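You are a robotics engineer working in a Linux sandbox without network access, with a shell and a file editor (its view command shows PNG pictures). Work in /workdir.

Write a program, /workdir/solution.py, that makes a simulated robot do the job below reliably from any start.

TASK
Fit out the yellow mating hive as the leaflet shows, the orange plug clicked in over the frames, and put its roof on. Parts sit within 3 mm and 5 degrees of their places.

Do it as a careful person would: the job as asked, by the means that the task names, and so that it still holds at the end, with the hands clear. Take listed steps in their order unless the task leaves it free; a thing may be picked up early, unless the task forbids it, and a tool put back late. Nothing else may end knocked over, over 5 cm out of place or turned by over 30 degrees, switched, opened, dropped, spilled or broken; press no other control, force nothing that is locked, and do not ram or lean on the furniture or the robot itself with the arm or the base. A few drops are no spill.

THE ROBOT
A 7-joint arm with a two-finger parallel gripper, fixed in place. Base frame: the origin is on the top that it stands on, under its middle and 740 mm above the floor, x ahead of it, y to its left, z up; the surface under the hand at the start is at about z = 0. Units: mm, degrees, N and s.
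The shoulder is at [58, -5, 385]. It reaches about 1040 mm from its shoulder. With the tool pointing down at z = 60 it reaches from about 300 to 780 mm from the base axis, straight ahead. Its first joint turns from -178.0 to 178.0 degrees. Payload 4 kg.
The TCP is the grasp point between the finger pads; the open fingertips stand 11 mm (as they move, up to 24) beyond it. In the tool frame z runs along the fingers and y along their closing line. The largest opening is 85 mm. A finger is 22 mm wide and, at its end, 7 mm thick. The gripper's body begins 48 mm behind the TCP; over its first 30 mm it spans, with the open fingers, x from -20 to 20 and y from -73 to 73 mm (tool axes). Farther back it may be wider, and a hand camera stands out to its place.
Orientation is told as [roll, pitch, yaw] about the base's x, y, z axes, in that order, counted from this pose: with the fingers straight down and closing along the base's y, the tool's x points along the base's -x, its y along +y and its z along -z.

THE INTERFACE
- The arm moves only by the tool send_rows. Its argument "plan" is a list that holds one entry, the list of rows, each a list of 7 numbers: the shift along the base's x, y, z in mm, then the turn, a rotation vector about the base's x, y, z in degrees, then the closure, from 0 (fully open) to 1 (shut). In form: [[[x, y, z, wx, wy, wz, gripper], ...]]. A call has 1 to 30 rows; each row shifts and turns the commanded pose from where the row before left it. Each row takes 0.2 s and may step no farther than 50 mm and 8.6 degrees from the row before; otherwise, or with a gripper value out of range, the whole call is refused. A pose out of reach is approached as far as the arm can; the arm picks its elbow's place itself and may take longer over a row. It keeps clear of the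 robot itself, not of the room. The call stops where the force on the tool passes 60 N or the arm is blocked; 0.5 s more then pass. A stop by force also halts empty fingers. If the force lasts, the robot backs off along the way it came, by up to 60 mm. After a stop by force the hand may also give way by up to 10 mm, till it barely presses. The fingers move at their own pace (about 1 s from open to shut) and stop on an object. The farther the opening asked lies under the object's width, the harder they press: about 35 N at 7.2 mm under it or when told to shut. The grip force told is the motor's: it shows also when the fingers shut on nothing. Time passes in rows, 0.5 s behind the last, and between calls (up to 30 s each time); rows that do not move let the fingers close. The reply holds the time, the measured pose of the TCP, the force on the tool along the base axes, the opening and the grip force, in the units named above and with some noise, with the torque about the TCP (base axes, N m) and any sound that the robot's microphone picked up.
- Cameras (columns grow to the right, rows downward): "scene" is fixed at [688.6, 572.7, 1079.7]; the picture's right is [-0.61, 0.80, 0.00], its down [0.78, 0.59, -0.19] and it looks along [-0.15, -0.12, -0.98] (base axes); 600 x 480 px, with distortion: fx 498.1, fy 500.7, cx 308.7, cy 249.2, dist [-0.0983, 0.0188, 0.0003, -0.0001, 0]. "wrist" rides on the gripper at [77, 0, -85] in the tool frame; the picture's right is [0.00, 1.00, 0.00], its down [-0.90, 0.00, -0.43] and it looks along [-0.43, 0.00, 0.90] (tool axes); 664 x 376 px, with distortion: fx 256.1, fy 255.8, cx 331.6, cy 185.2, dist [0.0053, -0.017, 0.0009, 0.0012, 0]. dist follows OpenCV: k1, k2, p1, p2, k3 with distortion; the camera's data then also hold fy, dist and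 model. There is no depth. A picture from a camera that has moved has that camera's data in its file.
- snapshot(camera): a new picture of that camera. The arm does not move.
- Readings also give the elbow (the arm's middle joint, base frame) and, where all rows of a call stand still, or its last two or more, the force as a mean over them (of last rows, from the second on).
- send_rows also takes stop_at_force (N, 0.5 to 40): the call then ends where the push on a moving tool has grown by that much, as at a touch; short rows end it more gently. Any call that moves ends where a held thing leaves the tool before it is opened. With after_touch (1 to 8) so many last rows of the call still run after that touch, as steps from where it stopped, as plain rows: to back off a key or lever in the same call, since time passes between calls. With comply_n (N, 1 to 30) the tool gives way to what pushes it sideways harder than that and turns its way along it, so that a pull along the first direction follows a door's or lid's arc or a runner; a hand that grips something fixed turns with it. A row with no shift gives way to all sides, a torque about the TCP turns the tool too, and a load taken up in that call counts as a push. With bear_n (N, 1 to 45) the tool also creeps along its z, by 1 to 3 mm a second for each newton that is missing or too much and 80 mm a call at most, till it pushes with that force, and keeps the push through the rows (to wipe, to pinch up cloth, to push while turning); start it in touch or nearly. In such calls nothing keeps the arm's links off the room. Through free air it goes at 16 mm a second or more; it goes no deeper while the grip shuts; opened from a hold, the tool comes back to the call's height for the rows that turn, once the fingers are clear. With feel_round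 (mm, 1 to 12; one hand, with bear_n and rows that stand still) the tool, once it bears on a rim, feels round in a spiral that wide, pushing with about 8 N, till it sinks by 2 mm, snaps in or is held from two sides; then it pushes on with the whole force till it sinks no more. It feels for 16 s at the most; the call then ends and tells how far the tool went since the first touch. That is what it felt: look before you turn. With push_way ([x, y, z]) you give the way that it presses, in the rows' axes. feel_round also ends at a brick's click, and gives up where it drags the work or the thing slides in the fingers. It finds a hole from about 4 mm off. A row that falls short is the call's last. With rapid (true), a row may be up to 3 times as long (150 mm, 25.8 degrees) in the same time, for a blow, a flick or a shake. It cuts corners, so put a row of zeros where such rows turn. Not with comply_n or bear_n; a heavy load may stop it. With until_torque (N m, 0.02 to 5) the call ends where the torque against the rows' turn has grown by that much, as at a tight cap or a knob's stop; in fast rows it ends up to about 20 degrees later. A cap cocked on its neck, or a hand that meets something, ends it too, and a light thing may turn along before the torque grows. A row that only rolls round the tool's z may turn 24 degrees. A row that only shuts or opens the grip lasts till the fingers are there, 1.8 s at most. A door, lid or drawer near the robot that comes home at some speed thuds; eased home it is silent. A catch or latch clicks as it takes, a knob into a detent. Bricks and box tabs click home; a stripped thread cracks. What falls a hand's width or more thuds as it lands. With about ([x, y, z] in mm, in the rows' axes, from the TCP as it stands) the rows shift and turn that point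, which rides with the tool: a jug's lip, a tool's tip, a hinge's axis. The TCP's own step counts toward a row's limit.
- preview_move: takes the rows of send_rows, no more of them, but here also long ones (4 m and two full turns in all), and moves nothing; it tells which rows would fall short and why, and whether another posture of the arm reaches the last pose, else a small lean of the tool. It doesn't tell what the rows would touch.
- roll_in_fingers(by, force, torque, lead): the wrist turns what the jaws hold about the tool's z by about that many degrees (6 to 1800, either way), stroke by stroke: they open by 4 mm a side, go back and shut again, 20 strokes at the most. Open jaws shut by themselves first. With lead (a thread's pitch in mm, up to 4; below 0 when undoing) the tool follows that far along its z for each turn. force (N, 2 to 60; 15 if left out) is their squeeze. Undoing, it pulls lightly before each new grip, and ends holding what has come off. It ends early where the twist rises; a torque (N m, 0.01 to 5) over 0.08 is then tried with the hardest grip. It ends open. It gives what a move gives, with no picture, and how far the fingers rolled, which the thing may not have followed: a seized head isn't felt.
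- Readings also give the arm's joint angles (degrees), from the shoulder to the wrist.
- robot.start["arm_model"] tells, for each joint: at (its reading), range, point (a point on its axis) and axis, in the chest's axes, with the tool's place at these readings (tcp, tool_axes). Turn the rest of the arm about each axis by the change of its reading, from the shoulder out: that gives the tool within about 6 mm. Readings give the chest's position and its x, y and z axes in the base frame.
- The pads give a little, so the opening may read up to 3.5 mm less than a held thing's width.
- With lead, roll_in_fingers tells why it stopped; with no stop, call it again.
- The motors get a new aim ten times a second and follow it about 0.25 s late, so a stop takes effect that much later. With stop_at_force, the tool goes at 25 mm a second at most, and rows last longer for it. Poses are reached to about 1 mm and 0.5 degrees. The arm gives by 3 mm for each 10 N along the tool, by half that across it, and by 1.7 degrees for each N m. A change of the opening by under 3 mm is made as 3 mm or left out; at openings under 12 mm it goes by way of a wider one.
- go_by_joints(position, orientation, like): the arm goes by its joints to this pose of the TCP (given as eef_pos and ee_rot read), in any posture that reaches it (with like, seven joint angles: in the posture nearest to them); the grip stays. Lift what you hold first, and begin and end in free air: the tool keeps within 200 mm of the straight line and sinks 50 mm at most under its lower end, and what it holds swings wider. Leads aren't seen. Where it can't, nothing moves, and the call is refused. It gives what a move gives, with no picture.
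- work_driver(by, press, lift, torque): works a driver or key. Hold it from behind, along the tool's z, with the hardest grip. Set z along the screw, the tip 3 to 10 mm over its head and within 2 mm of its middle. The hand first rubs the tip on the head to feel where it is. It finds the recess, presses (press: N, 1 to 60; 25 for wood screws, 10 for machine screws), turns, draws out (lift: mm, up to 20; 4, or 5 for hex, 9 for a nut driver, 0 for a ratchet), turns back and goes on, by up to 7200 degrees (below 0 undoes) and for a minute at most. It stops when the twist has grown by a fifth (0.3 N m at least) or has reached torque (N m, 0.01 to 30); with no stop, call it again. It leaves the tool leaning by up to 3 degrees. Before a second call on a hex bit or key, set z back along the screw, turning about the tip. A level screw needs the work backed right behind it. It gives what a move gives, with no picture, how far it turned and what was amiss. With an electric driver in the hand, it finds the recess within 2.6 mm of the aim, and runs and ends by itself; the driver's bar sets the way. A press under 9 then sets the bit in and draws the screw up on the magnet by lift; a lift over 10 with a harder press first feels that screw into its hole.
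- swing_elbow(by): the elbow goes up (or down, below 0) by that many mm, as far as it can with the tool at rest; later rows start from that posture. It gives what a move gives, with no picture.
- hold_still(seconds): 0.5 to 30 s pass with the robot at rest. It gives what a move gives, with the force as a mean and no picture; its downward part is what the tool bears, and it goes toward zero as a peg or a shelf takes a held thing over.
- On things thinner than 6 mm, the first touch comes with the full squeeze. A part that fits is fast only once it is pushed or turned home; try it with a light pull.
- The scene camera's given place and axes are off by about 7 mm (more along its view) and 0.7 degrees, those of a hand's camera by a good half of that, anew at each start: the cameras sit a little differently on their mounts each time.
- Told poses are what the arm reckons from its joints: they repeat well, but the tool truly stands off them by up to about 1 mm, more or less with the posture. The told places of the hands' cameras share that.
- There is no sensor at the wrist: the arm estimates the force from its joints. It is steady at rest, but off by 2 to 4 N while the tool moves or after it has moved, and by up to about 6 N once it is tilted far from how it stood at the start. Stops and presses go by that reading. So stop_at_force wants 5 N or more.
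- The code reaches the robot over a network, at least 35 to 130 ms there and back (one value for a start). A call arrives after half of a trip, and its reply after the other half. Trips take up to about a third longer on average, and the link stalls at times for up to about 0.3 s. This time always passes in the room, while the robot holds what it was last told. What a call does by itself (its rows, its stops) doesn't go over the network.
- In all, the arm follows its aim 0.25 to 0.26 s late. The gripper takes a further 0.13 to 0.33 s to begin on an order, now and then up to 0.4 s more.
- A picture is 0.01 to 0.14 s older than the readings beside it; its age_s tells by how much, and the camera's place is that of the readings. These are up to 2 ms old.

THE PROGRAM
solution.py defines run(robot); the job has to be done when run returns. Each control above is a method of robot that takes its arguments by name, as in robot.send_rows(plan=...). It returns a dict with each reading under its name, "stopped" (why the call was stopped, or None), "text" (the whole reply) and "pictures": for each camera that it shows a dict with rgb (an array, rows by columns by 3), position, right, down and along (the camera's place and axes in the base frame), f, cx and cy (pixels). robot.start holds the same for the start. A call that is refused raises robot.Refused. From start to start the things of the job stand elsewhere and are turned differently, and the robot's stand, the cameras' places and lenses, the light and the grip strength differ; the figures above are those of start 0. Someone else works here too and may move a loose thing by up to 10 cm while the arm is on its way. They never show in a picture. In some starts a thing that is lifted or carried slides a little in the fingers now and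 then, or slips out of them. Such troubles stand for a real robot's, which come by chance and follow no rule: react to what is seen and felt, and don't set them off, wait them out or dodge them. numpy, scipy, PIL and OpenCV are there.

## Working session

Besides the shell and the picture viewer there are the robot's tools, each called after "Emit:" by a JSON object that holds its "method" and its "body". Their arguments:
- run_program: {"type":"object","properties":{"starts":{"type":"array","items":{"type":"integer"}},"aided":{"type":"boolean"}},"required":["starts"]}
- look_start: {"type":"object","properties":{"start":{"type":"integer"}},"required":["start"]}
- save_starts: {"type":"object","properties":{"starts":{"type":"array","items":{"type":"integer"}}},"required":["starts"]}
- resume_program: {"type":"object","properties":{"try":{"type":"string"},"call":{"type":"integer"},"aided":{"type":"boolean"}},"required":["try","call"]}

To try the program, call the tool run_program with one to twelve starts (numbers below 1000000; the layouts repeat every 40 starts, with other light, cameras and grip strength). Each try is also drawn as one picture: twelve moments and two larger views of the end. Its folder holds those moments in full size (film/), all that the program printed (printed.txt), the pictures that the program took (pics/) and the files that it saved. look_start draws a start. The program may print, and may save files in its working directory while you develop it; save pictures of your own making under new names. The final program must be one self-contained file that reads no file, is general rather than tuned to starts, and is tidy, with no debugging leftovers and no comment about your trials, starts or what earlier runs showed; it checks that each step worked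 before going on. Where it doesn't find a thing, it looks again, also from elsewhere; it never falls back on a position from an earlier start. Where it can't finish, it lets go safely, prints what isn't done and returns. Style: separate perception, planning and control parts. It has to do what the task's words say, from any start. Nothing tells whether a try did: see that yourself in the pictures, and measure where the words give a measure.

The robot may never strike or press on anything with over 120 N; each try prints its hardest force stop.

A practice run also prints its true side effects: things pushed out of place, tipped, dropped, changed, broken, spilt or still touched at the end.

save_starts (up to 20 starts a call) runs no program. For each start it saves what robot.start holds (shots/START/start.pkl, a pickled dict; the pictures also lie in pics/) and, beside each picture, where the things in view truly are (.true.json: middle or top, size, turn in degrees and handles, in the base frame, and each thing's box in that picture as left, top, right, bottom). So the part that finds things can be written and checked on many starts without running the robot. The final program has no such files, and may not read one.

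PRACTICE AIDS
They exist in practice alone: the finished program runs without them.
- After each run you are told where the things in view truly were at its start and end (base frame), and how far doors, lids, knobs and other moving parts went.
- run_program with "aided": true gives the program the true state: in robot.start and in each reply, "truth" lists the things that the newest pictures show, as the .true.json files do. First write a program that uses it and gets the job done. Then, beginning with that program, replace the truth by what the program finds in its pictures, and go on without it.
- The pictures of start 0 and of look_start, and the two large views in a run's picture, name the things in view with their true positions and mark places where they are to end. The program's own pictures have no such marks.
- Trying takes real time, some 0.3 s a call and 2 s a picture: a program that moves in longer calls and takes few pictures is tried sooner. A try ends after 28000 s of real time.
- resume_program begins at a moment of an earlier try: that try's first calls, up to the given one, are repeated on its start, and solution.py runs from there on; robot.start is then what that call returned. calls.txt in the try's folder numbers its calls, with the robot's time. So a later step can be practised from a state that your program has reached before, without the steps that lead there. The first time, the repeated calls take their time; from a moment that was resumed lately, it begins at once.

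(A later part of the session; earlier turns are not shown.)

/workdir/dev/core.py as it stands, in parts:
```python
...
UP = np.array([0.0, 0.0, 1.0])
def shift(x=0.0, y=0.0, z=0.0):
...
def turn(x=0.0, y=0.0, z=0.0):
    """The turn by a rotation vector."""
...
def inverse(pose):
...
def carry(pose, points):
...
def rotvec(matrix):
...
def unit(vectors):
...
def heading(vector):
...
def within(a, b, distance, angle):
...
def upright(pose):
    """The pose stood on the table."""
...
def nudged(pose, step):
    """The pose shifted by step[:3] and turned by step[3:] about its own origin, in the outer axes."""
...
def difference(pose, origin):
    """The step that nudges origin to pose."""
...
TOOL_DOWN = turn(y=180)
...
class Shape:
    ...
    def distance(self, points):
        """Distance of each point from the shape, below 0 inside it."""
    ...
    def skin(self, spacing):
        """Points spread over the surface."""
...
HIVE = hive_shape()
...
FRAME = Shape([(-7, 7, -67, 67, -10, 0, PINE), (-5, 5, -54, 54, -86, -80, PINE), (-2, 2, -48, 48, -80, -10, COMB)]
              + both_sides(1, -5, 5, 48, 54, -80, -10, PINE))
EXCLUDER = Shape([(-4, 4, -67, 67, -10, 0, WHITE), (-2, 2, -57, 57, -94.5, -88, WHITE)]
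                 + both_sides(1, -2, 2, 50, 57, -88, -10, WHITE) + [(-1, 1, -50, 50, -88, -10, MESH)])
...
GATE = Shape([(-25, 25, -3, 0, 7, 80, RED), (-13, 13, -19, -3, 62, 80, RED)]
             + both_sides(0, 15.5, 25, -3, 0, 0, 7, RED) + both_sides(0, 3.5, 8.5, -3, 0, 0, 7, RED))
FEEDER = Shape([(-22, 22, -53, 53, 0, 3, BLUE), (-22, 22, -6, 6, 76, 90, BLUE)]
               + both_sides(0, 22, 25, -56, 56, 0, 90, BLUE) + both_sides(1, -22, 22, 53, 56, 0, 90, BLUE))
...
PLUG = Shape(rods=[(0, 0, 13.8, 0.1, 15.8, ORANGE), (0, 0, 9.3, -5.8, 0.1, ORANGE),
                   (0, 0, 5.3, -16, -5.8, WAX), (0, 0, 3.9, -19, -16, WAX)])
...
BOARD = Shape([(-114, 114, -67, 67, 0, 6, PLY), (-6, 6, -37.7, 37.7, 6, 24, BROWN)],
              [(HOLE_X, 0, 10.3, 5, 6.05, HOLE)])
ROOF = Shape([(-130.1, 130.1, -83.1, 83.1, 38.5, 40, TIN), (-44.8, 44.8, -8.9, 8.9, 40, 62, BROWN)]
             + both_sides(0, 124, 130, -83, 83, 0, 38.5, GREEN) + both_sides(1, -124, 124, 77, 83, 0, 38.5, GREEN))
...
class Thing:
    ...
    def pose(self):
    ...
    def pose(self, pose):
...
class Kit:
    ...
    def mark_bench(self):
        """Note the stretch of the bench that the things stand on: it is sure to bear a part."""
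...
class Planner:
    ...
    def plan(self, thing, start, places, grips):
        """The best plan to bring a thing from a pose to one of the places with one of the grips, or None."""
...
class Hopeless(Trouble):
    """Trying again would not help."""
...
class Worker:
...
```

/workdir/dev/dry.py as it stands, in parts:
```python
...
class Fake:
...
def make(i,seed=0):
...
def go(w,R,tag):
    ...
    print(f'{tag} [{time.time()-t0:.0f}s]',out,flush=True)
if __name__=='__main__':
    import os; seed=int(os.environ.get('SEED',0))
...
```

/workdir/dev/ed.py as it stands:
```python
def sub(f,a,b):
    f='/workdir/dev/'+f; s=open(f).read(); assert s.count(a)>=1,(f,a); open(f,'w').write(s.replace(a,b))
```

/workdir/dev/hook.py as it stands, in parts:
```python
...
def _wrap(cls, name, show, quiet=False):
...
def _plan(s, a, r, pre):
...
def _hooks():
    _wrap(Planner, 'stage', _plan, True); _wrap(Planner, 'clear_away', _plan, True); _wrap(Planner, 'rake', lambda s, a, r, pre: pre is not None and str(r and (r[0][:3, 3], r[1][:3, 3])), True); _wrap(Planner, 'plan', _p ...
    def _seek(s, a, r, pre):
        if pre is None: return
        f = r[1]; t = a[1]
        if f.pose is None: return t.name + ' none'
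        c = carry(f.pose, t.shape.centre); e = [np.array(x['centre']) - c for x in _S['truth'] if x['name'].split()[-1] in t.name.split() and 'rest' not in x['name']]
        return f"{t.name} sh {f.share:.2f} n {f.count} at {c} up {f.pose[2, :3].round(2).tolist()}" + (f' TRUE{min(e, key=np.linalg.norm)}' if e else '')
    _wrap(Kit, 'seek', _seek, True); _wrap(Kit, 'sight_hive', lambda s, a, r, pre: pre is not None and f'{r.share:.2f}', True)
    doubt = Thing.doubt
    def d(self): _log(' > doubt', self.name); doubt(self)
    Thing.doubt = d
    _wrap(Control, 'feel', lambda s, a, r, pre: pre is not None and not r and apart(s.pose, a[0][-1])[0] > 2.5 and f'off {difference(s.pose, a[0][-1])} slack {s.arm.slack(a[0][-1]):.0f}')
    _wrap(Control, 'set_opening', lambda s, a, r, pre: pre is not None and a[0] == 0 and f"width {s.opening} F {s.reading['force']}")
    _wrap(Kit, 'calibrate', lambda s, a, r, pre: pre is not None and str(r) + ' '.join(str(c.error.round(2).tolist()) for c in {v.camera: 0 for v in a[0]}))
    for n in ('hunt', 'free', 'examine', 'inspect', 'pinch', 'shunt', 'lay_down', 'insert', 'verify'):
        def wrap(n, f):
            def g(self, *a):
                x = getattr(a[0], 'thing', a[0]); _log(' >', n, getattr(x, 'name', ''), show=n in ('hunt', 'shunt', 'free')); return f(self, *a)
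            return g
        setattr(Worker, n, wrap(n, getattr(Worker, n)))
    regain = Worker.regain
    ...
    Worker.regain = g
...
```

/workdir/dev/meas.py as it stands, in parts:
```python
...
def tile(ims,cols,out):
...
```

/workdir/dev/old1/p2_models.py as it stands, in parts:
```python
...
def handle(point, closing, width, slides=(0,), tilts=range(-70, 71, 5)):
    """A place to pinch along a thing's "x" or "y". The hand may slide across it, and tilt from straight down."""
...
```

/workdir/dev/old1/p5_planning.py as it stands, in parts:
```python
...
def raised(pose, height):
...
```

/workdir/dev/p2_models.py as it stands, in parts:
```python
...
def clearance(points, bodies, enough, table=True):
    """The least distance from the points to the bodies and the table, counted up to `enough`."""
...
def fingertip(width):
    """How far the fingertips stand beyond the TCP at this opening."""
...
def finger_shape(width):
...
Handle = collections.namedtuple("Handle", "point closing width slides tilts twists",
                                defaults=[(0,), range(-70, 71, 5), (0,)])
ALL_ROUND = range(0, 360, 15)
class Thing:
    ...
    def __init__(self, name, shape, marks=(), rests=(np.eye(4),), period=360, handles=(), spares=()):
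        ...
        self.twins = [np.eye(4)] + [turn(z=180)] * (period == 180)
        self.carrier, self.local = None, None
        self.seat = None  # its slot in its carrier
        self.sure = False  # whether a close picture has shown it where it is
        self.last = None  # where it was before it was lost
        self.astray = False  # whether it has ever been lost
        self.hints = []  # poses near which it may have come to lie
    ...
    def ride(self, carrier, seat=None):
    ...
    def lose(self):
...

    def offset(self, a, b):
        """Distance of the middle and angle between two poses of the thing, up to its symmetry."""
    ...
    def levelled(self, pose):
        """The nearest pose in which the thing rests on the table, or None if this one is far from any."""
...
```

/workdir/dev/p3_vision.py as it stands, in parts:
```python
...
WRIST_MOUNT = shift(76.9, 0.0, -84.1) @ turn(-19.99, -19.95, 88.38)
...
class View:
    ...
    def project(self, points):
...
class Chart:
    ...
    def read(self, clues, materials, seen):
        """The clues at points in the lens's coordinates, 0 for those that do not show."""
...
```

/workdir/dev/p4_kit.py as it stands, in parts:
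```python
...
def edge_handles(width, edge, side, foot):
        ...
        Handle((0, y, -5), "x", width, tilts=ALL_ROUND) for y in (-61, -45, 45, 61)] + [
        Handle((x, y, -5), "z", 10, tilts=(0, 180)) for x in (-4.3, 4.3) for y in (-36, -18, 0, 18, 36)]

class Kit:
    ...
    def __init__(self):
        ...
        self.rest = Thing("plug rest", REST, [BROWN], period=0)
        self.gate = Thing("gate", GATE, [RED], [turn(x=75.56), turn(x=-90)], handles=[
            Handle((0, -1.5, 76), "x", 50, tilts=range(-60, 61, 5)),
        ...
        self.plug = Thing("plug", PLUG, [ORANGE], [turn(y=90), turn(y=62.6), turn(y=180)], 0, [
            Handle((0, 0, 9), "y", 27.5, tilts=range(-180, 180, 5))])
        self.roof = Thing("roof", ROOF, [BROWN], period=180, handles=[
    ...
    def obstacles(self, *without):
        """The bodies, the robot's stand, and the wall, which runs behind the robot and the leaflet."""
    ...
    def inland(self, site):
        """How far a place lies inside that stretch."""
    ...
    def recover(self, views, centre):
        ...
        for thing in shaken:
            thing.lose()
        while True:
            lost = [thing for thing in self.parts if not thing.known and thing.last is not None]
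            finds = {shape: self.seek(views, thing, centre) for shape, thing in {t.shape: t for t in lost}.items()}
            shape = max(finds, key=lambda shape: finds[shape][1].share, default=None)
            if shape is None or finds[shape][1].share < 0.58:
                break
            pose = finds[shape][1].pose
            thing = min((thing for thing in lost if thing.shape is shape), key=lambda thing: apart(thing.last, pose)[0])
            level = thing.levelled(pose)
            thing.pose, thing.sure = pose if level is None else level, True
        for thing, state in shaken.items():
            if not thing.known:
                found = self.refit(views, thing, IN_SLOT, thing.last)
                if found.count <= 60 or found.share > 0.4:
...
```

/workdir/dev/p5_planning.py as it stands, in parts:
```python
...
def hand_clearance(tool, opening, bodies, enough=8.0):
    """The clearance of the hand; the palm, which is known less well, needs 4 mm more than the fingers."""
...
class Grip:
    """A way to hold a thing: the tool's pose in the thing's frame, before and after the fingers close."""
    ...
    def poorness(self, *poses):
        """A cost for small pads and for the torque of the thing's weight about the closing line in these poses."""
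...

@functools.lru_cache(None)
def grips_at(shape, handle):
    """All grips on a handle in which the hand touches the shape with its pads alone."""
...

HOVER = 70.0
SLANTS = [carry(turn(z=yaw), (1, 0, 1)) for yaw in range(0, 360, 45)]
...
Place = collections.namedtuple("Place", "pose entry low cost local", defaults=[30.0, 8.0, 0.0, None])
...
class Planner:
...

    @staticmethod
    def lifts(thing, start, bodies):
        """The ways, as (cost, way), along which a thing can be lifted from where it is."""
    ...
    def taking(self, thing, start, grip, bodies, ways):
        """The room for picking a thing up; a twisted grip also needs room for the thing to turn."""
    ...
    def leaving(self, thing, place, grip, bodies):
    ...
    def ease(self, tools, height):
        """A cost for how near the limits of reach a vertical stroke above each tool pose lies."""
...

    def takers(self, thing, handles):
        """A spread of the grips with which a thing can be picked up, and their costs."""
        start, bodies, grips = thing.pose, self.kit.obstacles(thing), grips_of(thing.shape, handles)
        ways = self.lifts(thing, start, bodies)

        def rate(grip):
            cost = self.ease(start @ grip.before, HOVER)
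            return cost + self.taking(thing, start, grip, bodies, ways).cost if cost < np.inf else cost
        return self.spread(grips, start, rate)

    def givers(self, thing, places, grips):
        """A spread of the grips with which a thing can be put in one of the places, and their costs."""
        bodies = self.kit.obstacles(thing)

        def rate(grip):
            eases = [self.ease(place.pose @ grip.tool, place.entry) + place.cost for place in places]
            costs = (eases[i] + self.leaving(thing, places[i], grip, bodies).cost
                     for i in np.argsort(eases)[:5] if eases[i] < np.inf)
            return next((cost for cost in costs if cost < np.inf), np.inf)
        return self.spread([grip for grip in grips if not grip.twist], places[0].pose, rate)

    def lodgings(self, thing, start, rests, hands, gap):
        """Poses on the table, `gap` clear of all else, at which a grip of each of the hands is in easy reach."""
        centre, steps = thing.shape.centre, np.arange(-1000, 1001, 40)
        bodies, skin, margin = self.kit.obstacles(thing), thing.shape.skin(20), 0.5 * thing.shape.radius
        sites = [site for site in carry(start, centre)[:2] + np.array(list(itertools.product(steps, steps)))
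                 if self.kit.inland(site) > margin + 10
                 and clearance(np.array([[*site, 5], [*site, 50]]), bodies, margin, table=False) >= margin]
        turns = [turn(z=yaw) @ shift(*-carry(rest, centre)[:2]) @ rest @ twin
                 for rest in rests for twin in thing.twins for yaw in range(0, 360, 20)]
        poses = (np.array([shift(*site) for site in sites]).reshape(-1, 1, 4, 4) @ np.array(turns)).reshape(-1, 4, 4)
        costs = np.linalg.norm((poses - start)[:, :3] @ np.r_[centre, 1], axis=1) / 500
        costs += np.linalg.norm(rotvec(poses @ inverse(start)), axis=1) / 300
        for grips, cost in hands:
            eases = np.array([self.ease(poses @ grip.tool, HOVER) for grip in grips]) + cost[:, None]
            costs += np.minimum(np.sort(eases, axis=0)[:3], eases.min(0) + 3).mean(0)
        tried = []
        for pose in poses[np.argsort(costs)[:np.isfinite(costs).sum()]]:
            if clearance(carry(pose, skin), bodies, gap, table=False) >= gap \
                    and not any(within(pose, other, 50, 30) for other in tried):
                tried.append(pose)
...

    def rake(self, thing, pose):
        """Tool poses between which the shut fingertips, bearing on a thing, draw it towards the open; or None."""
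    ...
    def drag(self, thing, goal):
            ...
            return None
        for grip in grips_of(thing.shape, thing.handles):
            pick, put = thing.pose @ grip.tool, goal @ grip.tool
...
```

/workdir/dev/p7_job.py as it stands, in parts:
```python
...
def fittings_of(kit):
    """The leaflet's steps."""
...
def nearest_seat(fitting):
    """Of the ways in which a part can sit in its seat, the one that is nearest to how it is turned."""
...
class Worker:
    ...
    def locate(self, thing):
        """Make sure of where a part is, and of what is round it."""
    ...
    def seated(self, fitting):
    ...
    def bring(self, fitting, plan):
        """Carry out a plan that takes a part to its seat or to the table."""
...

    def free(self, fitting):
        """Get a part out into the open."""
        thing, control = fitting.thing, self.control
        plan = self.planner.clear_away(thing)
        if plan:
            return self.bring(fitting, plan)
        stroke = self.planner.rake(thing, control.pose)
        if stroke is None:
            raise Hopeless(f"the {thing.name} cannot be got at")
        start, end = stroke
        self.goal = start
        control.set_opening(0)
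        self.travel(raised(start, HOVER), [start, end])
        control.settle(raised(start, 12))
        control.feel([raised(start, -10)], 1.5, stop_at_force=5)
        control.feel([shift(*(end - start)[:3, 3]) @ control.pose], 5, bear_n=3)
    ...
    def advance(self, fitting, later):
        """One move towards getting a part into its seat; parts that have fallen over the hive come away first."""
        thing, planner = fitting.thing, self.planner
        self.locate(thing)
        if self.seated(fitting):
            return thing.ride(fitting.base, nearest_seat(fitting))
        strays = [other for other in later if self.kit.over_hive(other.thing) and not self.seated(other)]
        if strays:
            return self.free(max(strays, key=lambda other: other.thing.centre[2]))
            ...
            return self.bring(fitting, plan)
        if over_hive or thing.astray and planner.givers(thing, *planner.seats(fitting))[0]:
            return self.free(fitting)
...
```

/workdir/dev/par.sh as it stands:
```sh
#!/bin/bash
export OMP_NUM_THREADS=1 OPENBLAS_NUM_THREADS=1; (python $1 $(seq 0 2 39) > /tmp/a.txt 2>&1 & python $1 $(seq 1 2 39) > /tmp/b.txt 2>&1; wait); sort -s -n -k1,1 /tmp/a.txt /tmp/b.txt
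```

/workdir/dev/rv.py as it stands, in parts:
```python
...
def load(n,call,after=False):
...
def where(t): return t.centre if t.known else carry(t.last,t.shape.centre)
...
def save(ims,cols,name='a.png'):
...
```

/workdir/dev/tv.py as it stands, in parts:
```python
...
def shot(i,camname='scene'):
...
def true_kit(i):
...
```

```bash
cd /workdir/dev; export OMP_NUM_THREADS=1; cat > phys.py <<'E'
# a small rigid-body drop model of my own shapes, to make fallen poses for testing the planner
from core import *
from scipy.ndimage import map_coordinates
import os,pickle,hashlib
CELL=1.5; _sdf={}; _mass={}
def sdf(shape):
    if id(shape) not in _sdf:
        f='/tmp/sdf_'+hashlib.md5(np.c_[shape.low,shape.high].tobytes()).hexdigest()+'.npy'; lo=shape.low.min(0)-6; n=np.ceil((shape.high.max(0)+6-lo)/CELL).astype(int)+1
        if os.path.exists(f): D=np.load(f)
        else:
            from scipy.ndimage import distance_transform_edt as edt
            g=np.stack(np.meshgrid(*[lo[i]+CELL*np.arange(n[i]) for i in range(3)],indexing='ij'),-1).reshape(-1,3)
            D=np.concatenate([shape.distance(g[i:i+20000]) for i in range(0,len(g),20000)]).reshape(n).astype(np.float32)
            D=np.minimum(D,np.where(D<=0,-(edt(D<=0)-1)*CELL,99)).astype(np.float32); np.save(f,D)
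        _sdf[id(shape)]=lo,D
    return _sdf[id(shape)]
def mass(shape):
    if id(shape) not in _mass:
        p=np.random.default_rng(0).uniform(shape.low.min(0),shape.high.max(0),(60000,3)); p=p[shape.distance(p)<0]; c=p.mean(0); p=p-c
        I=np.eye(3)*(p**2).sum(1).mean()-p.T@p/len(p); pts=shape.skin(4 if shape.radius<100 else 5)
        if shape is PLUG: pts=shape.skin(1.5)
        _mass[id(shape)]=c,np.linalg.inv(I),pts-c
    return _mass[id(shape)]
E6=np.vstack([np.zeros(3),np.eye(3)*.4,-np.eye(3)*.4])
def drop(shape,pose,bodies,v=(0,0,0),w=(0,0,0),mu=.6,e=.15,T=2.5,dt=.002):
    c,Ii,pts=mass(shape); x=carry(pose,c); R=pose[:3,:3].copy(); v=np.array(v,float); w=np.array(w,float); calm=0
    B=[(carry(P,s.centre),s.radius,P,*sdf(s)) for s,P in bodies if s.radius<300 and np.linalg.norm(carry(P,s.centre)-x)<s.radius+450]
    for step in range(int(T/dt)):
        v[2]-=9810*dt; r=pts@R.T; p=x+r; m=.5+1.3*dt*(np.linalg.norm(v)+np.linalg.norm(w)*shape.radius)
        k=np.flatnonzero(p[:,2]<m); ds=[p[k,2]]; ns=[np.tile(UP,(len(k),1))]; rs=[r[k]]
        for cc,rad,P,lo,D in B:
            if np.linalg.norm(cc-x)>rad+shape.radius+20: continue
            g=((p-P[:3,3])@P[:3,:3]-lo)/CELL; k=np.flatnonzero(((g>1)&(g<np.array(D.shape)-2)).all(1))
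            if not len(k): continue
            i=(g[k]+.5).astype(int); k=k[D[i[:,0],i[:,1],i[:,2]]<m+1]
            if not len(k): continue
            d=map_coordinates(D,(g[k][None]+E6[:,None]).reshape(-1,3).T,order=1).reshape(7,-1); ok=d[0]<m
            ds.append(d[0][ok]); ns.append(unit((d[1:4]-d[4:7]).T[ok])@P[:3,:3].T); rs.append(r[k][ok])
        d,n,r=np.concatenate(ds),np.vstack(ns),np.vstack(rs)
        if len(d):
            vn=((v+np.cross(w,r))*n).sum(1); o=np.argsort(d+vn*dt); d,n,r,vn=d[o],n[o],r[o],vn[o]
            _,k=np.unique(np.c_[(r@R)//(shape.radius/3),np.round(n*1.2)]@np.array([1,13,169,2200,11000,55000.]),True); k=np.sort(k)[:24]; d,n,r,vn=d[k],n[k],r[k],vn[k]
            t1=unit(np.cross(n,(.3,.5,.81))); t2=np.cross(n,t1); ax=np.stack([n,t1,t2],1); J=np.concatenate([ax,np.cross(r[:,None],ax)],2).reshape(-1,6)
            Mi=np.eye(6); Mi[3:,3:]=R@Ii@R.T; A=J@Mi@J.T; b=(J@np.r_[v,w]).reshape(-1,3)
            b[:,0]+=np.where(d>0,d/dt,np.maximum(.15*(d+.1)/dt,-40)*(d<-.1)); b[:,0]+=e*vn*((d+vn*dt<0)&(vn<-150)&(d<1.5)); b=b.ravel()
            s=1/np.linalg.eigvalsh(Mi@J.T@J+(Mi@J.T@J).T).max()*1.6; s=1/np.abs(np.linalg.eigvals(Mi@J.T@J)).max(); lam=np.zeros(len(b)); y=lam
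            for it in range(40):
                z=(y-s*(A@y+b)).reshape(-1,3); z[:,0]=np.maximum(z[:,0],0); z[:,1:]*=np.minimum(1,mu*z[:,0]/(np.hypot(z[:,1],z[:,2])+1e-9))[:,None]
                z=z.ravel(); y=z+it/(it+3)*(z-lam); lam=z
            dv=Mi@J.T@lam; v=v+dv[:3]; w=(w+dv[3:])*(.99 if shape is PLUG else .999)
        x=x+v*dt; R=Rotation.from_rotvec(w*dt).as_matrix()@R
        calm=calm+1 if np.linalg.norm(v)+np.linalg.norm(w)*shape.radius<9 else 0
        if calm>50: break
    P=shift(*x); P[:3,:3]=R
    return P@shift(*-c),step*dt
if __name__=='__main__':
    import time; np.set_printoptions(precision=2,suppress=True); rng=np.random.default_rng(0)
    for name,s,P in [('frame',FRAME,shift(300,0,230)),('ex',EXCLUDER,shift(0,0,230)),('ex90',EXCLUDER,shift(0,0,230)@turn(z=88)),('gate',GATE,shift(0,0,140)),('gate',GATE,shift(300,0,140)),('feeder',FEEDER,shift(120,0,140)),('board',BOARD,shift(60,30,140)),('roof',ROOF,shift(100,60,150)),('plug',PLUG,shift(300,0,150))]:
        for _ in range(2):
            t=time.time(); Q,tt=drop(s,P@turn(*rng.normal(0,2,3)),[(HIVE,np.eye(4))],rng.normal(0,40,3),rng.normal(0,.5,3)); print(name,carry(Q,s.centre),Q[2,:3],f'{tt:.2f}s cpu {time.time()-t:.1f}',flush=True)
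E
python phys.py
```

```text
frame [298.38   3.04  43.  ] [-0.  0.  1.] 1.45s cpu 4.5
frame [286.86  -8.64  43.  ] [-0. -0.  1.] 1.82s cpu 0.5
ex [62.25 -3.69 66.7 ] [ 0.63 -0.77 -0.01] 0.91s cpu 0.4
ex [ -3.04   8.16 137.98] [-0.01 -0.25  0.97] 1.02s cpu 0.4
ex90 [  8.36 -24.15  52.84] [ 0.54 -0.    0.84] 0.40s cpu 0.1
ex90 [12.52 19.35 49.27] [-0.65  0.    0.76] 0.44s cpu 0.1
gate [ 62.22 -31.88  35.93] [-0.99  0.13 -0.  ] 0.70s cpu 0.2
gate [ 8.63 16.79 21.54] [-0. -1.  0.] 0.54s cpu 0.2
gate [256.85 -70.95   3.7 ] [0.   0.97 0.25] 0.56s cpu 0.1
gate [338.94 -47.67   3.7 ] [0.   0.97 0.25] 0.56s cpu 0.1
feeder [-47.74  -0.5   37.  ] [-1. -0.  0.] 1.44s cpu 0.8
feeder [172.12   2.96  25.  ] [-1.  0. -0.] 0.75s cpu 0.3
board [ 60.64  29.71 125.96] [0. 0. 1.] 0.22s cpu 0.1
board [ 62.11  32.18 126.  ] [0. 0. 1.] 0.19s cpu 0.1
roof [ 92.73  75.41 110.65] [-0.24 -0.46  0.85] 1.08s cpu 0.5
roof [ 91.71  74.17 109.56] [-0.29 -0.57  0.76] 0.59s cpu 0.3
plug [299.34  -5.73  17.4 ] [ 0. -0.  1.] 0.69s cpu 0.2
plug [307.    17.88  13.78] [-0.19 -0.98  0.  ] 0.60s cpu 0.1
```

```bash
cd /workdir/dev; export OMP_NUM_THREADS=1; mkdir -p traces; cat > trace.py <<'E'
# record the carries of the dry run: trace.py layouts...   (DIR=traces)
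from dry import *
import os
def snap(k): 
    allt=k.things+[k.hand]; return dict(things=[(t.local,None if t.carrier is None else allt.index(t.carrier),t.seat,t.sure) for t in k.things],bench=k.bench)
def unsnap(k,s):
    allt=k.things+[k.hand]; k.bench=s['bench']
    for t,(l,c,seat,sure) in zip(k.things,s['things']): t.local,t.carrier,t.seat,t.sure,t.last,t.astray,t.hints=l,None if c is None else allt[c],seat,sure,None,False,[]
if __name__=='__main__':
    C=[]; _lift=Worker.lift; _rows=Fake.send_rows
    def lift(s,t,p):
        C.append(dict(i=s.kit.things.index(t),state=snap(s.kit),plan=p,q=s.control.posture,poses=[],home=s.home)); _lift(s,t,p)
    def rows(s,plan,**k):
        T=s.T
        if s.W.held is not None:
            for r in plan[0]: T=nudged(T,np.array(r[:6])); C[-1]['poses'].append(T@s.W.held.local)
        return _rows(s,plan,**k)
    Worker.lift,Fake.send_rows=lift,rows
    for i in map(int,sys.argv[1:]):
        C.clear(); go(*make(i,int(os.environ.get('SEED',0))),i); pickle.dump(C,open(f"{os.environ.get('DIR','traces')}/{i}.pkl",'wb'))
E
./par.sh trace.py > /tmp/tr0.txt 2>&1 &
python - <<'E'
import cv2,numpy as np
from tv import *
ims=[]
for i in (13,33,31,20,3,8):
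    v,th=shot(i); k,K,r=true_kit(i); k.mark_bench(); im=np.ascontiguousarray(v.rgb[:,:,::-1])
    L=upright(k.leaflet.pose)
    for y in (-400,-450,-500):
        uv=v.project(carry(L,[(x,y,0) for x in np.linspace(-700,700,30)])); cv2.polylines(im,[uv.astype(np.int32)],False,(0,255,255),1)
    for x in (-700,700):
        uv=v.project(carry(L,[(x,y,0) for y in np.linspace(-500,200,30)])); cv2.polylines(im,[uv.astype(np.int32)],False,(255,255,0),1)
    uv=v.project(np.c_[k.bench[:,0],0*k.bench[:,0,0]]); cv2.polylines(im,[uv.astype(np.int32)],True,(255,0,255),1)
    ims.append(im); print(i,carry(inverse(L),(0,0,0)),carry(inverse(L),k.hive.centre),carry(inverse(L),k.rack.centre))
cv2.imwrite('/workdir/view/a.png',np.vstack([np.hstack(ims[:3]),np.hstack(ims[3:])]))
E
```

```text
13 [508.48 120.75   0.  ] [  41.68 -281.09   57.  ] [ 303.98 -401.11   15.  ]
33 [426.32   5.58   0.  ] [-155.66 -194.19   57.  ] [ 123.5  -372.36   15.  ]
31 [415.02 153.55   0.  ] [  14.8  -332.78   57.  ] [ 315.51 -384.79   15.  ]
20 [406.31 222.43   0.  ] [ -27.45 -213.87   57.  ] [ 272.05 -323.83   15.  ]
3 [372.09 123.15   0.  ] [ -93.37 -192.33   57.  ] [ 187.94 -381.97   15.  ]
8 [458.08   0.6    0.  ] [-198.05 -236.95   57.  ] [  74.8  -401.68   15.  ]
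```

View /workdir/view/a.png

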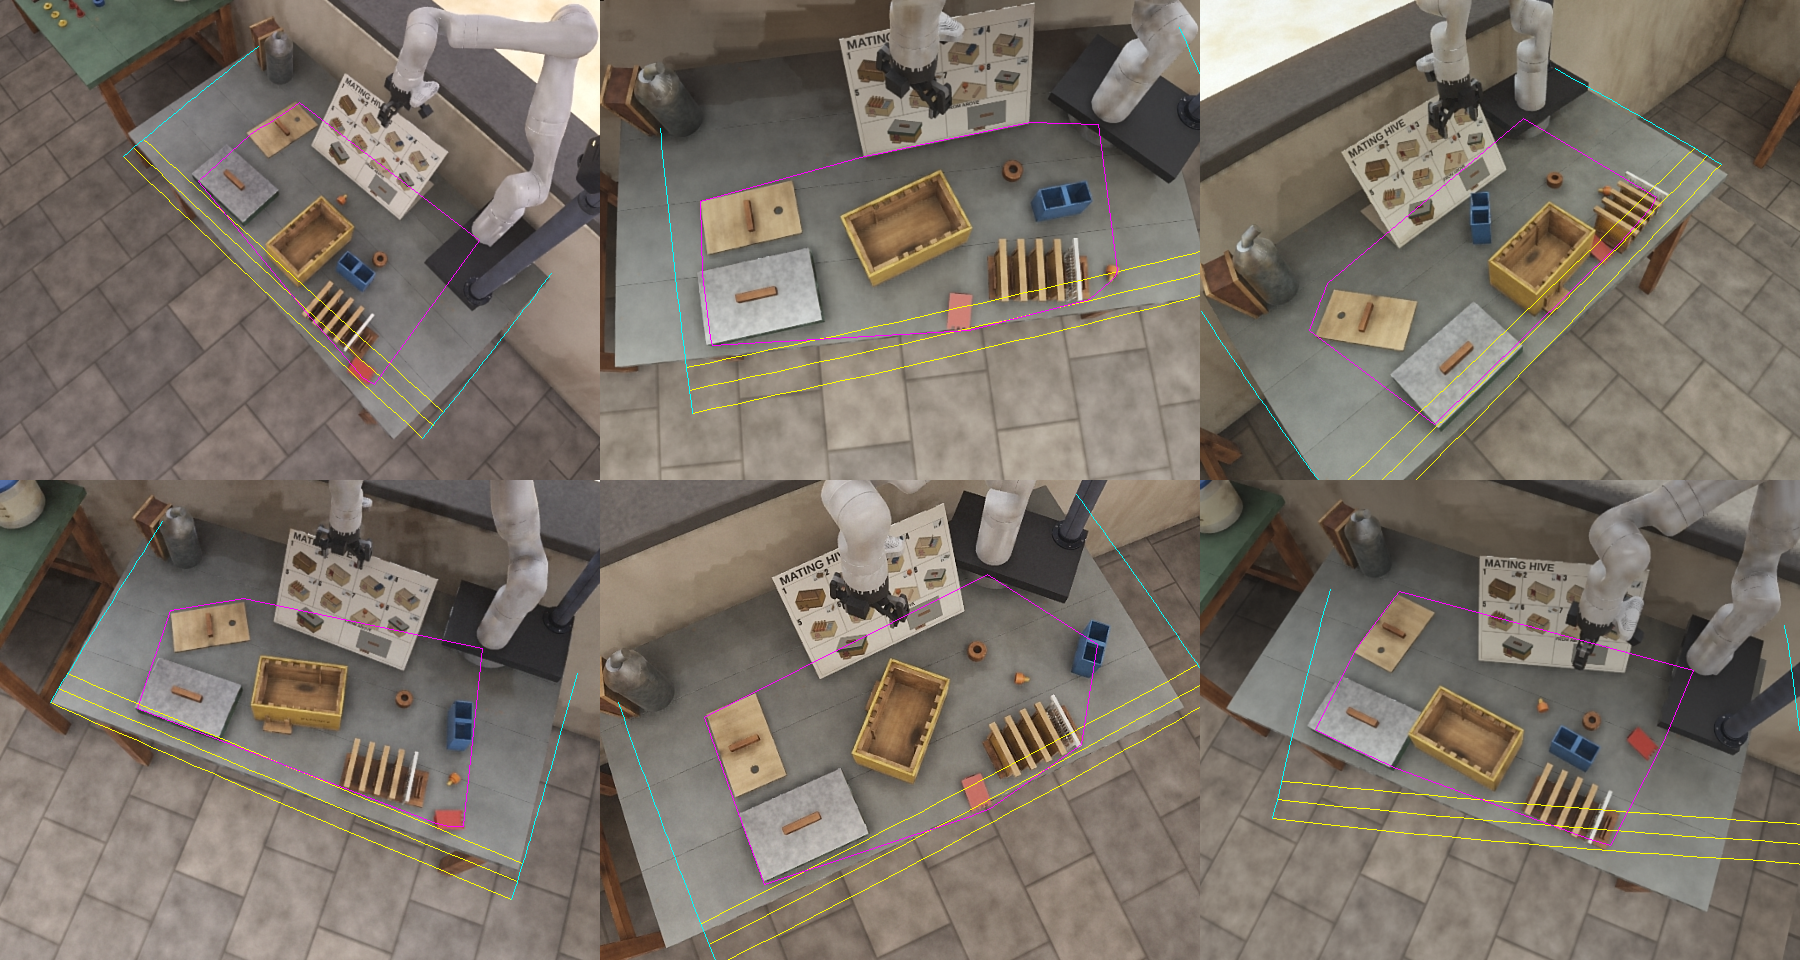

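```bash
cd /workdir/dev; export OMP_NUM_THREADS=1; mkdir -p bak24; cp p[0-9]_*.py bak24/; python - <<'E'
from ed import sub
import re
sub('p4_kit.py','''Handle((x, y, -5), "z", 10, tilts=(0, 180)) for x''','''Handle((x, y, -5), "z", 10, tilts=(90, 270)) for x''')
sub('p4_kit.py','''[turn(x=75.56), turn(x=-90)], handles=[''','''[turn(x=75.56), turn(x=-90), turn(x=180)], handles=[''')
s=open('p5_planning.py').read()
a=s.index('@functools.lru_cache(None)\ndef grips_at'); b=s.index('HOVER = 70.0')
s=s[:a].rstrip('\n')+'''

    def suits(self, rest):
        """Whether the hand comes from above, and clears the table, while the thing rests on it in this pose."""
        tool = rest @ self.tool
        return tool[2, 2] < -0.3 and hand_clearance(tool, self.width + 5, []) >= 0.8


@functools.lru_cache(None)
def grips_at(thing, handle):
    """All grips on a handle in which the hand touches the thing with its pads alone."""
    grips, shape, aside = [], thing.shape, shift(z=1000)
    frame = shift(*handle.point) @ {"x": turn(z=90), "y": turn(), "z": turn(x=90)}[handle.closing] @ TOOL_DOWN
    fingers = finger_shape(round(handle.width + 5)).skin(40) - (0, 0, fingertip(handle.width))
    for slide, tilt, side in itertools.product(handle.slides, handle.tilts, (0, 180)):
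        line_up = frame @ shift(x=slide) @ turn(y=tilt) @ turn(z=side)
        # Besides the usual depths, those at which the fingertips just clear the table.
        deepest = [(1.6 - carry(pose, fingers)[:, 2].min()) / pose[2, 2]
                   for pose in thing.attitudes @ line_up if pose[2, 2] < -0.3]
        for bite in {12, 8, 5, 2, -1, -4} | {round(bite, 1) for bite in deepest if -7 < bite < 8}:
            tip = line_up @ shift(z=bite)
            grip = Grip(shape, tip, handle.width, 0)
            if grip.cost < 4 and hand_clearance(aside @ grip.tool, grip.width + 4, [(shape, aside)], 2.0) > 1.2:
                grips += [Grip(shape, tip, handle.width, twist) if twist else grip for twist in handle.twists]
    return grips


def grips_of(thing, handles):
    return [grip for handle in handles for grip in grips_at(thing, handle)]


class Choice:
    """Grips for one end of a move; `rate` gives a grip's cost there, which is endless if it cannot be used."""

    def __init__(self, grips, pose, rate):
        self.grips, self.rate = sorted(grips, key=lambda grip: grip.poorness(pose)), functools.lru_cache(None)(rate)

    def spread(self, rest):
        """For each turn of the hand the best usable grip that suits a rest, as {grip: cost}."""
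        found = {}
        for grip in self.grips:
            kind = tuple(np.round(grip.before[:3, :3], 2).flat)
            if kind not in found and grip.suits(rest) and self.rate(grip) < np.inf:
                found[kind] = grip
        return {grip: grip.cost + self.rate(grip) for grip in found.values()}


'''+s[b:]
a=s.index('    @staticmethod\n    def spread(grips'); b=s.index('    def rake(self')
s=s[:a]+'''    def takers(self, thing, handles):
        """The choice of grips for picking a thing up."""
        start, bodies = thing.pose, self.kit.obstacles(thing)
        ways = self.lifts(thing, start, bodies)

        def rate(grip):
            cost = self.ease(start @ grip.before, HOVER)
            return cost + self.taking(thing, start, grip, bodies, ways).cost if cost < np.inf else cost
        return Choice(grips_of(thing, handles), start, rate)

    def givers(self, fitting):
        """The choice of grips for putting a part in its seat."""
        thing, bodies, (places, grips) = fitting.thing, self.kit.obstacles(fitting.thing), self.seats(fitting)

        def rate(grip):
            eases = [self.ease(place.pose @ grip.tool, place.entry) + place.cost for place in places]
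            costs = (eases[i] + self.leaving(thing, places[i], grip, bodies).cost
                     for i in np.argsort(eases)[:5] if eases[i] < np.inf)
            return next((cost for cost in costs if cost < np.inf), np.inf)
        return Choice([grip for grip in grips if not grip.twist], places[0].pose, rate)

    def lodgings(self, thing, rests, choices, gap):
        """Poses on the table, `gap` clear of all else, with grips of each choice in easy reach, and those grips."""
        start, centre, steps = thing.pose, thing.shape.centre, np.arange(-1000, 1001, 40)
        bodies, skin, margin = self.kit.obstacles(thing), thing.shape.skin(20), 0.5 * thing.shape.radius
        sites = [shift(*site) for site in thing.centre[:2] + np.array(list(itertools.product(steps, steps)))
                 if self.kit.inland(site) > margin + 10
                 and clearance(np.array([[*site, 5], [*site, 50]]), bodies, margin, table=False) >= margin]
        options, tried = [], []
        for rest in rests:
            hands = list(itertools.takewhile(len, (choice.spread(rest) for choice in choices)))
            if len(hands) < len(choices):
                continue
            turns = [turn(z=yaw) @ shift(*-carry(rest, centre)[:2]) @ rest for yaw in range(0, 360, 20)]
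            poses = (np.reshape(sites, (-1, 1, 4, 4)) @ np.array(turns)).reshape(-1, 4, 4)
            costs = np.linalg.norm((poses - start)[:, :3] @ np.r_[centre, 1], axis=1) / 500
            costs += np.linalg.norm(rotvec(poses @ inverse(start)), axis=1) / 300
            for hand in hands:
                eases = np.array([self.ease(poses @ grip.tool, HOVER) + cost for grip, cost in hand.items()])
                costs += np.minimum(np.sort(eases, axis=0)[:3], eases.min(0) + 3).mean(0)
            options += [(cost, pose, hands) for cost, pose in zip(costs, poses) if cost < np.inf]
        for _, pose, hands in sorted(options, key=lambda option: option[0]):
            if not any(within(pose, other, 50, 30) for other in tried) \\
                    and clearance(carry(pose, skin), bodies, gap, table=False) >= gap:
                tried.append(pose)
                yield pose, [list(hand) for hand in hands]

    def stage(self, fitting, handles):
        """A plan that lays a part down on the table where it can be taken to its seat, or None."""
        thing, places, plans = fitting.thing, self.seats(fitting)[0], []
        lodgings = self.lodgings(thing, thing.attitudes, [self.takers(thing, handles), self.givers(fitting)], 20)
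        for pose, (takers, givers) in itertools.islice(lodgings, 150):
            second = self.plan(thing, pose, places, givers)
            first = second and self.plan(thing, thing.pose, [Place(pose)], takers)
            if first:
                plans.append(first._replace(cost=first.cost + second.cost))
            if len(plans) >= 5:
                break
        return min(plans, key=lambda plan: plan.cost, default=None)

    def choose(self, fitting, handles):
        """A plan that takes a part to its seat, or else by one of the handles to the table, or None."""
        return self.plan(fitting.thing, fitting.thing.pose, *self.seats(fitting)) or self.stage(fitting, handles)

    @staticmethod
    def seats(fitting):
        """The places at which a part may be let go, and the grips in which the camera sees it go in."""
        places = [place._replace(pose=fitting.base.pose @ place.pose, local=place.pose) for place in fitting.places]
        return places, [grip for grip in grips_of(fitting.thing, fitting.thing.handles)
                        if fitting.sight((grip.tool @ WRIST_MOUNT)[:3, 3])]

    def ready_rests(self, fitting):
        """The ways of resting on the table from which a part can be taken straight to its seat."""
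        givers = self.givers(fitting)
        return [rest for rest in fitting.thing.attitudes if givers.spread(rest)]

    def clear_away(self, thing, ready):
        """A plan that lays a thing down in the open, as few turns from one of the ready rests as may be; or None."""
        start, takers = thing.pose, self.takers(thing, thing.handles + thing.spares)
        turners = [grip for grip in grips_of(thing, thing.handles) if any(map(grip.suits, ready))]
        near = [rest for rest in thing.attitudes if any(grip.suits(rest) for grip in turners)]
        as_it_is = raised(start, -carry(start, thing.shape.skin(6))[:, 2].min())
        for rests, gap in itertools.product((ready, near, thing.attitudes, [as_it_is]), (70, 45, 25)):
            for pose, (grips,) in itertools.islice(self.lodgings(thing, rests, [takers], gap), 25):
                plan = not within(pose, start, 60, 40) and self.plan(thing, start, [Place(pose)], grips)
                if plan:
                    return plan
        return None

'''+s[b:]
s=s.replace('grips_of(thing.shape, thing.handles)','grips_of(thing, thing.handles)')
open('p5_planning.py','w').write(s)
sub('p2_models.py','''        self.carrier, self.local = None, None
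        self.seat''','''        self.attitudes = np.array([rest @ twin for rest in self.rests
                                   for twin in self.twins[:1 if abs(rest[2, 2]) > 0.999 else 2]])
        self.carrier, self.local = None, None
        self.seat''')
sub('p2_models.py','''# whether it has ever been lost''','''# whether it may lie anyhow, after it has been lost''')
sub('p7_job.py','''        plan = self.planner.clear_away(thing)
        if plan:
            return self.bring(fitting, plan)
''','''        ready = self.planner.ready_rests(fitting)
        plan = self.planner.clear_away(thing, ready)
        if plan:
            self.bring(fitting, plan)
            thing.astray = not (thing.known and any(thing.pose[2, :3] @ rest[2, :3] > 0.99 for rest in ready))
            return
''')
sub('p7_job.py','''planner.givers(thing, *planner.seats(fitting))[0]''','''planner.ready_rests(fitting)''')
E
grep -n "givers\|takers\|grips_of" p7_job.py hook.py; cat /tmp/a.txt /tmp/b.txt | wc -l
```

```text
2
```

```bash
cd /workdir/dev; export OMP_NUM_THREADS=1; python - <<'E'
from ed import sub
sub('p5_planning.py','''def grips_at(thing, handle):
    """All grips on a handle in which the hand touches the thing with its pads alone."""
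    grips, shape, aside = [], thing.shape, shift(z=1000)
''','''def grips_at(shape, handle, levels):
    """All grips on a handle in which the hand touches the shape with its pads alone.

    Each of the `levels` is the row of a resting pose that gives heights over the table; it adds the depth of
    grip at which the fingertips just clear the table then.
    """
    grips, aside = [], shift(z=1000)
''')
sub('p5_planning.py','''        # Besides the usual depths, those at which the fingertips just clear the table.
        deepest = [(1.6 - carry(pose, fingers)[:, 2].min()) / pose[2, 2]
                   for pose in thing.attitudes @ line_up if pose[2, 2] < -0.3]
''','''        deepest = [(1.6 - (fingers @ row[:3]).min() - row[3]) / row[2] for row in levels @ line_up if row[2] < -0.3]
''')
sub('p5_planning.py','''    return [grip for handle in handles for grip in grips_at(thing, handle)]
''','''    levels = tuple(tuple(rest[2]) for rest in thing.attitudes)
    return [grip for handle in handles for grip in grips_at(thing.shape, handle, levels)]
''')
sub('p4_kit.py','''            Handle((0, 0, 9), "y", 27.5, tilts=range(-180, 180, 5))])''','''            Handle((0, 0, 9), "y", 27.5, tilts=range(-180, 180, 5))], [Handle((0, 0, 9), "x", 27.5, tilts=ALL_ROUND)])''')
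sub('p2_models.py','''    def offset(self, a, b):''','''    def square_up(self):
        """Name a round thing's axes so that its y lies level, across the line from the robot if it stands upright."""
        if self.period == 0:
            pose = self.pose
            across = np.cross(UP, pose[:3, 2] if abs(pose[2, 2]) < 0.97 else pose[:3, 3])
            self.pose = pose @ turn(z=heading(across @ pose[:3, :3]) - 90)

    def offset(self, a, b):''')
sub('p7_job.py','''        thing, planner = fitting.thing, self.planner
        self.locate(thing)
        if self.seated(fitting):
            return thing.ride(fitting.base, nearest_seat(fitting))
''','''        thing, planner = fitting.thing, self.planner
        self.locate(thing)
        if self.seated(fitting):
            return thing.ride(fitting.base, nearest_seat(fitting))
        thing.square_up()
''')
sub('hook.py',"_wrap(Planner, 'stage', _plan, True)","_wrap(Planner, 'stage', lambda s, a, r, pre: _plan(s, [a[0].thing], r, pre), True)")
E
python mk.py; cat > gen.py <<'E'
# fallen poses from the recorded carries: gen.py layouts...  (DIR, N)
from trace import *
from phys import drop
D=os.environ.get('DIR','traces'); N=int(os.environ.get('N',2))
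def edge(k,i):
    yaw=45*round(heading(k.leaflet.pose[:2,0])/45); n=carry(turn(z=yaw),(0,-1,0))
    return n,(k.bench[:,0]@n[:2]).max()+30
def kind(k,t,P,off):
    c=carry(P,t.shape.centre); h=carry(inverse(k.hive.pose),c); r=carry(inverse(k.rack.pose),c)
    if off: return 'OFF'
    if t.levelled(P) is not None: return 'table'
    if abs(h[0])<121 and abs(h[1])<74: return 'deep' if carry(P,t.shape.skin(8))[:,2].max()<70 else 'hive'
    if -90<r[0]<160 and abs(r[1])<60: return 'rack'
    return 'lean'
if __name__=='__main__':
  for i in map(int,sys.argv[1:]):
    w,R=make(i); k=w.kit; rng=np.random.default_rng(i); out=[]
    for j,c in enumerate(pickle.load(open(f'{D}/{i}.pkl','rb'))):
        unsnap(k,c['state']); t=k.things[c['i']]; P=c['poses']; n,far=edge(k,i); H=np.array([p[2,3] for p in P])
        if t is k.hive: continue
        last=next(m for m in range(len(P)) if np.linalg.norm((P[m]-P[-1])[:2,3])<3 and m>5 and np.all(np.diff(H[m:])<.5))
        for m in rng.integers(2,min(last+4,len(P)),N*(2 if t is k.excluder else 1)):
            cc=shift(*t.shape.centre); d=difference(P[m]@cc,P[m-1]@cc)/.2
            Q,_=drop(t.shape,nudged(P[m]@cc,np.r_[0,0,0,rng.normal(0,2,3)])@inverse(cc),k.bodies(t),d[:3]+rng.normal(0,25,3),np.radians(d[3:])+rng.normal(0,.7,3))
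            out.append(dict(lay=i,j=j,i=c['i'],state=c['state'],home=c['home'],at=P[m],pose=Q,kind=kind(k,t,Q,carry(Q,t.shape.centre)@n>far),name=t.name))
    pickle.dump(out,open(f'{D}/c{i}.pkl','wb')); print(i,len(out),flush=True)
E
cat > rec.py <<'E'
# planner-level recovery of fallen parts: rec.py half [names]  or rec.py lay.n ...
from trace import *
import collections
D=os.environ.get('DIR','traces')
Worker.locate=lambda s,t:None
def bring(s,f,p):
    t=f.thing; s.log.append(('seat' if p.place.local is not None else 'lay%d'%np.argmax(t.attitudes[:,2,:3]@p.place.pose[2,:3]))+f'({p.grip.width},{p.cost:.0f})')
    t.carrier,t.seat,t.sure=None,None,True; t.pose=p.place.pose if p.place.local is None else f.base.pose@f.seat
def shunt(s,f):
    p=s.planner.shunt(f,s.kit.hive.pose@s.home); s.log.append('shunt')
    if p is None: raise Hopeless('no shunt')
    home=s.kit.hive.pose@s.home; s.kit.hive.pose=p.place.pose; s.home=inverse(p.place.pose)@home
def rake(s,t,stroke):
    from phys import drop
    s.log.append('rake'); Q,_=drop(t.shape,shift(*(stroke[1]-stroke[0])[:3,3]+2*UP)@t.pose,s.kit.bodies(t)); L=t.levelled(Q); t.pose=Q if L is None else L
Worker.bring,Worker.shunt,Worker.rake=bring,shunt,rake
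W={}
def setup(c):
    if c['lay'] not in W: W[c['lay']]=make(c['lay'])[0]
    w=W[c['lay']]; k=w.kit; unsnap(k,c['state']); w.home=c['home']; t=k.things[c['i']]; L=t.levelled(c['pose']); t.carrier=t.seat=None; t.pose=c['pose'] if L is None else L; t.sure=t.astray=True; w.log=[]
    return w,t,next(f for f in fittings_of(k) if f.thing is t)
def solve(c):
    w,t,f=setup(c); t0=time.time(); res='LOOP'
    try:
        for _ in range(7):
            if w.seated(f): res='ok'; break
            w.advance(f,[])
    except Hopeless as e: res='FAIL'
    h=carry(inverse(w.kit.hive.pose),carry(c['pose'],t.shape.centre))
    print(f"{c['lay']}.{c['n']} {c['name']} {c['kind']} {res} {' '.join(w.log)} | h{h.round().astype(int).tolist()} up{c['pose'][2,:3].round(1).tolist()} r{np.hypot(*c['pose'][:2,3]):.0f} {time.time()-t0:.0f}s",flush=True)
def cases(lays=range(40)): return [dict(c,n=n) for i in lays if os.path.exists(f'{D}/c{i}.pkl') for n,c in enumerate(pickle.load(open(f'{D}/c{i}.pkl','rb')))]
def case(s): return cases([int(s.split('.')[0])])[int(s.split('.')[1])]
if __name__=='__main__':
    if '.' in sys.argv[1]: C=[case(s) for s in sys.argv[1:]]
    else: C=[c for c in cases() if c['kind']!='OFF' and (len(sys.argv)<3 or c['name'].split()[0] in sys.argv[2:])][int(sys.argv[1])::int(os.environ.get('STEP',2))]
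    for c in C: solve(c)
E
python - <<'E'
from ed import sub
sub('p7_job.py','''    def free(self, fitting):
        """Get a part out into the open."""
        thing, control = fitting.thing, self.control
        ready = self.planner.ready_rests(fitting)
        plan = self.planner.clear_away(thing, ready)
        if plan:
            self.bring(fitting, plan)
            thing.astray = not (thing.known and any(thing.pose[2, :3] @ rest[2, :3] > 0.99 for rest in ready))
            return
        stroke = self.planner.rake(thing, control.pose)
        if stroke is None:
            raise Hopeless(f"the {thing.name} cannot be got at")
        start, end = stroke
        self.goal = start
''','''    def rake(self, thing, stroke):
        """Draw a thing along with the shut fingertips, between two tool poses."""
        control, (start, end) = self.control, stroke
        self.goal = start
''')
sub('p7_job.py','''        thing.lose()

    def advance''','''        thing.lose()

    def free(self, fitting):
        """Get a part out into the open."""
        thing, ready = fitting.thing, self.planner.ready_rests(fitting)
        if plan := self.planner.clear_away(thing, ready):
            self.bring(fitting, plan)
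            thing.astray = not (thing.known and any(thing.pose[2, :3] @ rest[2, :3] > 0.99 for rest in ready))
        elif stroke := self.planner.rake(thing, self.control.pose):
            self.rake(thing, stroke)
        else:
            raise Hopeless(f"the {thing.name} cannot be got at")

    def advance''')
E
python mk.py; sleep 420; cat /tmp/a.txt /tmp/b.txt | wc -l
```

```text
28
```

```bash
cd /workdir/dev; export OMP_NUM_THREADS=1; while pgrep -f trace.py > /dev/null; do sleep 5; done; timeout 330 ./par.sh gen.py | wc -l; cat > stat.py_ <<'E'
from rec import *
T=collections.defaultdict(collections.Counter)
for c in cases(): T[c['name'].split()[0]][c['kind']]+=1
for n,c in T.items(): s=sum(c.values()); print(n,s,{k:f'{100*v/s:.0f}%' for k,v in sorted(c.items())})
E
mv stat.py_ kinds.py; python kinds.py
```

```text
27
gate 34 {'deep': '3%', 'lean': '24%', 'table': '74%'}
feeder 22 {'hive': '18%', 'lean': '14%', 'table': '68%'}
excluder 44 {'hive': '27%', 'lean': '25%', 'rack': '48%'}
frame 88 {'OFF': '1%', 'hive': '42%', 'lean': '16%', 'rack': '34%', 'table': '7%'}
crown 26 {'hive': '42%', 'lean': '8%', 'table': '50%'}
plug 34 {'hive': '35%', 'table': '65%'}
roof 22 {'OFF': '9%', 'hive': '23%', 'lean': '23%', 'table': '45%'}
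```

```bash
cd /workdir/dev; export OMP_NUM_THREADS=1; sleep 150; pgrep -f gen.py; ls traces/c*.pkl | wc -l; python kinds.py; (python rec.py 0 excluder frame > /tmp/r0.txt 2>&1 &  python rec.py 1 excluder frame > /tmp/r1.txt 2>&1 &) ; sleep 400; cat /tmp/r0.txt /tmp/r1.txt | sort -n | cut -c1-150
```

```text
11
gate 34 {'deep': '3%', 'lean': '24%', 'table': '74%'}
feeder 22 {'hive': '18%', 'lean': '14%', 'table': '68%'}
excluder 44 {'hive': '27%', 'lean': '25%', 'rack': '48%'}
frame 88 {'OFF': '1%', 'hive': '42%', 'lean': '16%', 'rack': '34%', 'table': '7%'}
crown 26 {'hive': '42%', 'lean': '8%', 'table': '50%'}
plug 34 {'hive': '35%', 'table': '65%'}
roof 22 {'OFF': '9%', 'hive': '23%', 'lean': '23%', 'table': '45%'}
0.10 frame 1 rack FAIL  | h[120, 133, 37] up[-0.9, 0.3, 0.3] r616 20s
0.11 frame 1 hive ok seat(14,4) | h[18, 0, 74] up[0.1, 0.0, 1.0] r705 5s
0.12 frame 2 hive ok seat(14,3) | h[-17, -1, 74] up[0.0, -0.0, 1.0] r696 3s
0.13 frame 2 hive ok  | h[-18, 0, 63] up[-0.0, -0.0, 1.0] r695 0s
0.15 frame 3 hive ok seat(14,2) | h[-65, 2, 73] up[-0.2, 0.0, 1.0] r683 2s
0.17 frame 4 hive ok lay2(10,15) seat(14,6) | h[-72, 19, 118] up[1.0, 0.1, 0.0] r667 24s
0.6 excluder hive ok seat(8,4) | h[32, 1, 70] up[-0.0, 0.0, 1.0] r711 5s
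0.7 excluder hive ok lay1(10,4) lay3(10,20) seat(8,8) | h[4, 2, 110] up[1.0, 0.0, 0.1] r686 26s
0.8 excluder hive ok lay2(10,17) seat(8,8) | h[32, 36, 112] up[1.0, 0.1, -0.0] r677 22s
0.9 excluder rack ok seat(8,4) | h[168, 267, 74] up[0.3, 0.0, 0.9] r563 2s
1.11 frame 2 rack ok seat(14,4) | h[251, -104, 68] up[-0.4, -0.0, 0.9] r554 1s
1.13 frame 3 rack ok seat(14,3) | h[294, -105, 66] up[-0.4, -0.0, 0.9] r537 1s
1.15 frame 4 hive ok seat(14,5) | h[-71, 6, 122] up[0.0, -0.4, 0.9] r713 3s
1.5 excluder rack ok seat(8,4) | h[337, -105, 71] up[0.5, -0.0, 0.9] r533 3s
1.7 excluder lean ok seat(8,5) | h[118, -81, 77] up[0.0, -0.6, 0.8] r602 3s
1.9 frame 1 hive ok seat(14,3) | h[14, 0, 74] up[-0.0, -0.0, 1.0] r654 1s
2.11 frame 1 rack ok seat(14,3) | h[202, -33, 51] up[-0.0, 0.0, 1.0] r627 2s
2.13 frame 2 hive ok seat(14,3) | h[-15, 0, 74] up[-0.1, -0.0, 1.0] r723 5s
2.15 frame 3 rack ok seat(14,3) | h[297, -51, 70] up[-0.4, 0.2, 0.9] r612 1s
2.17 frame 4 table ok lay3(10,16) seat(14,7) | h[121, -125, 6] up[1.0, -0.0, 0.0] r787 26s
2.7 excluder lean FAIL  | h[163, -3, 34] up[0.7, -0.0, -0.7] r638 72s
2.9 excluder rack ok seat(8,6) | h[373, -42, 42] up[-0.8, 0.0, 0.5] r576 6s
3.11 frame 1 lean ok lay1(10,4) lay3(10,15) seat(14,6) | h[51, 216, 10] up[1.0, -0.0, -0.1] r662 47s
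3.13 frame 2 hive ok seat(14,4) | h[-17, -3, 112] up[-0.0, -0.5, 0.9] r546 2s
3.7 excluder lean ok rake rake lay0(10,4) lay3(10,19) seat(8,8) | h[3, 182, 19] up[-1.0, -0.0, 0.3] r544 162s
3.9 excluder rack ok seat(8,4) | h[-115, 342, 70] up[0.4, 0.0, 0.9] r530 3s
```

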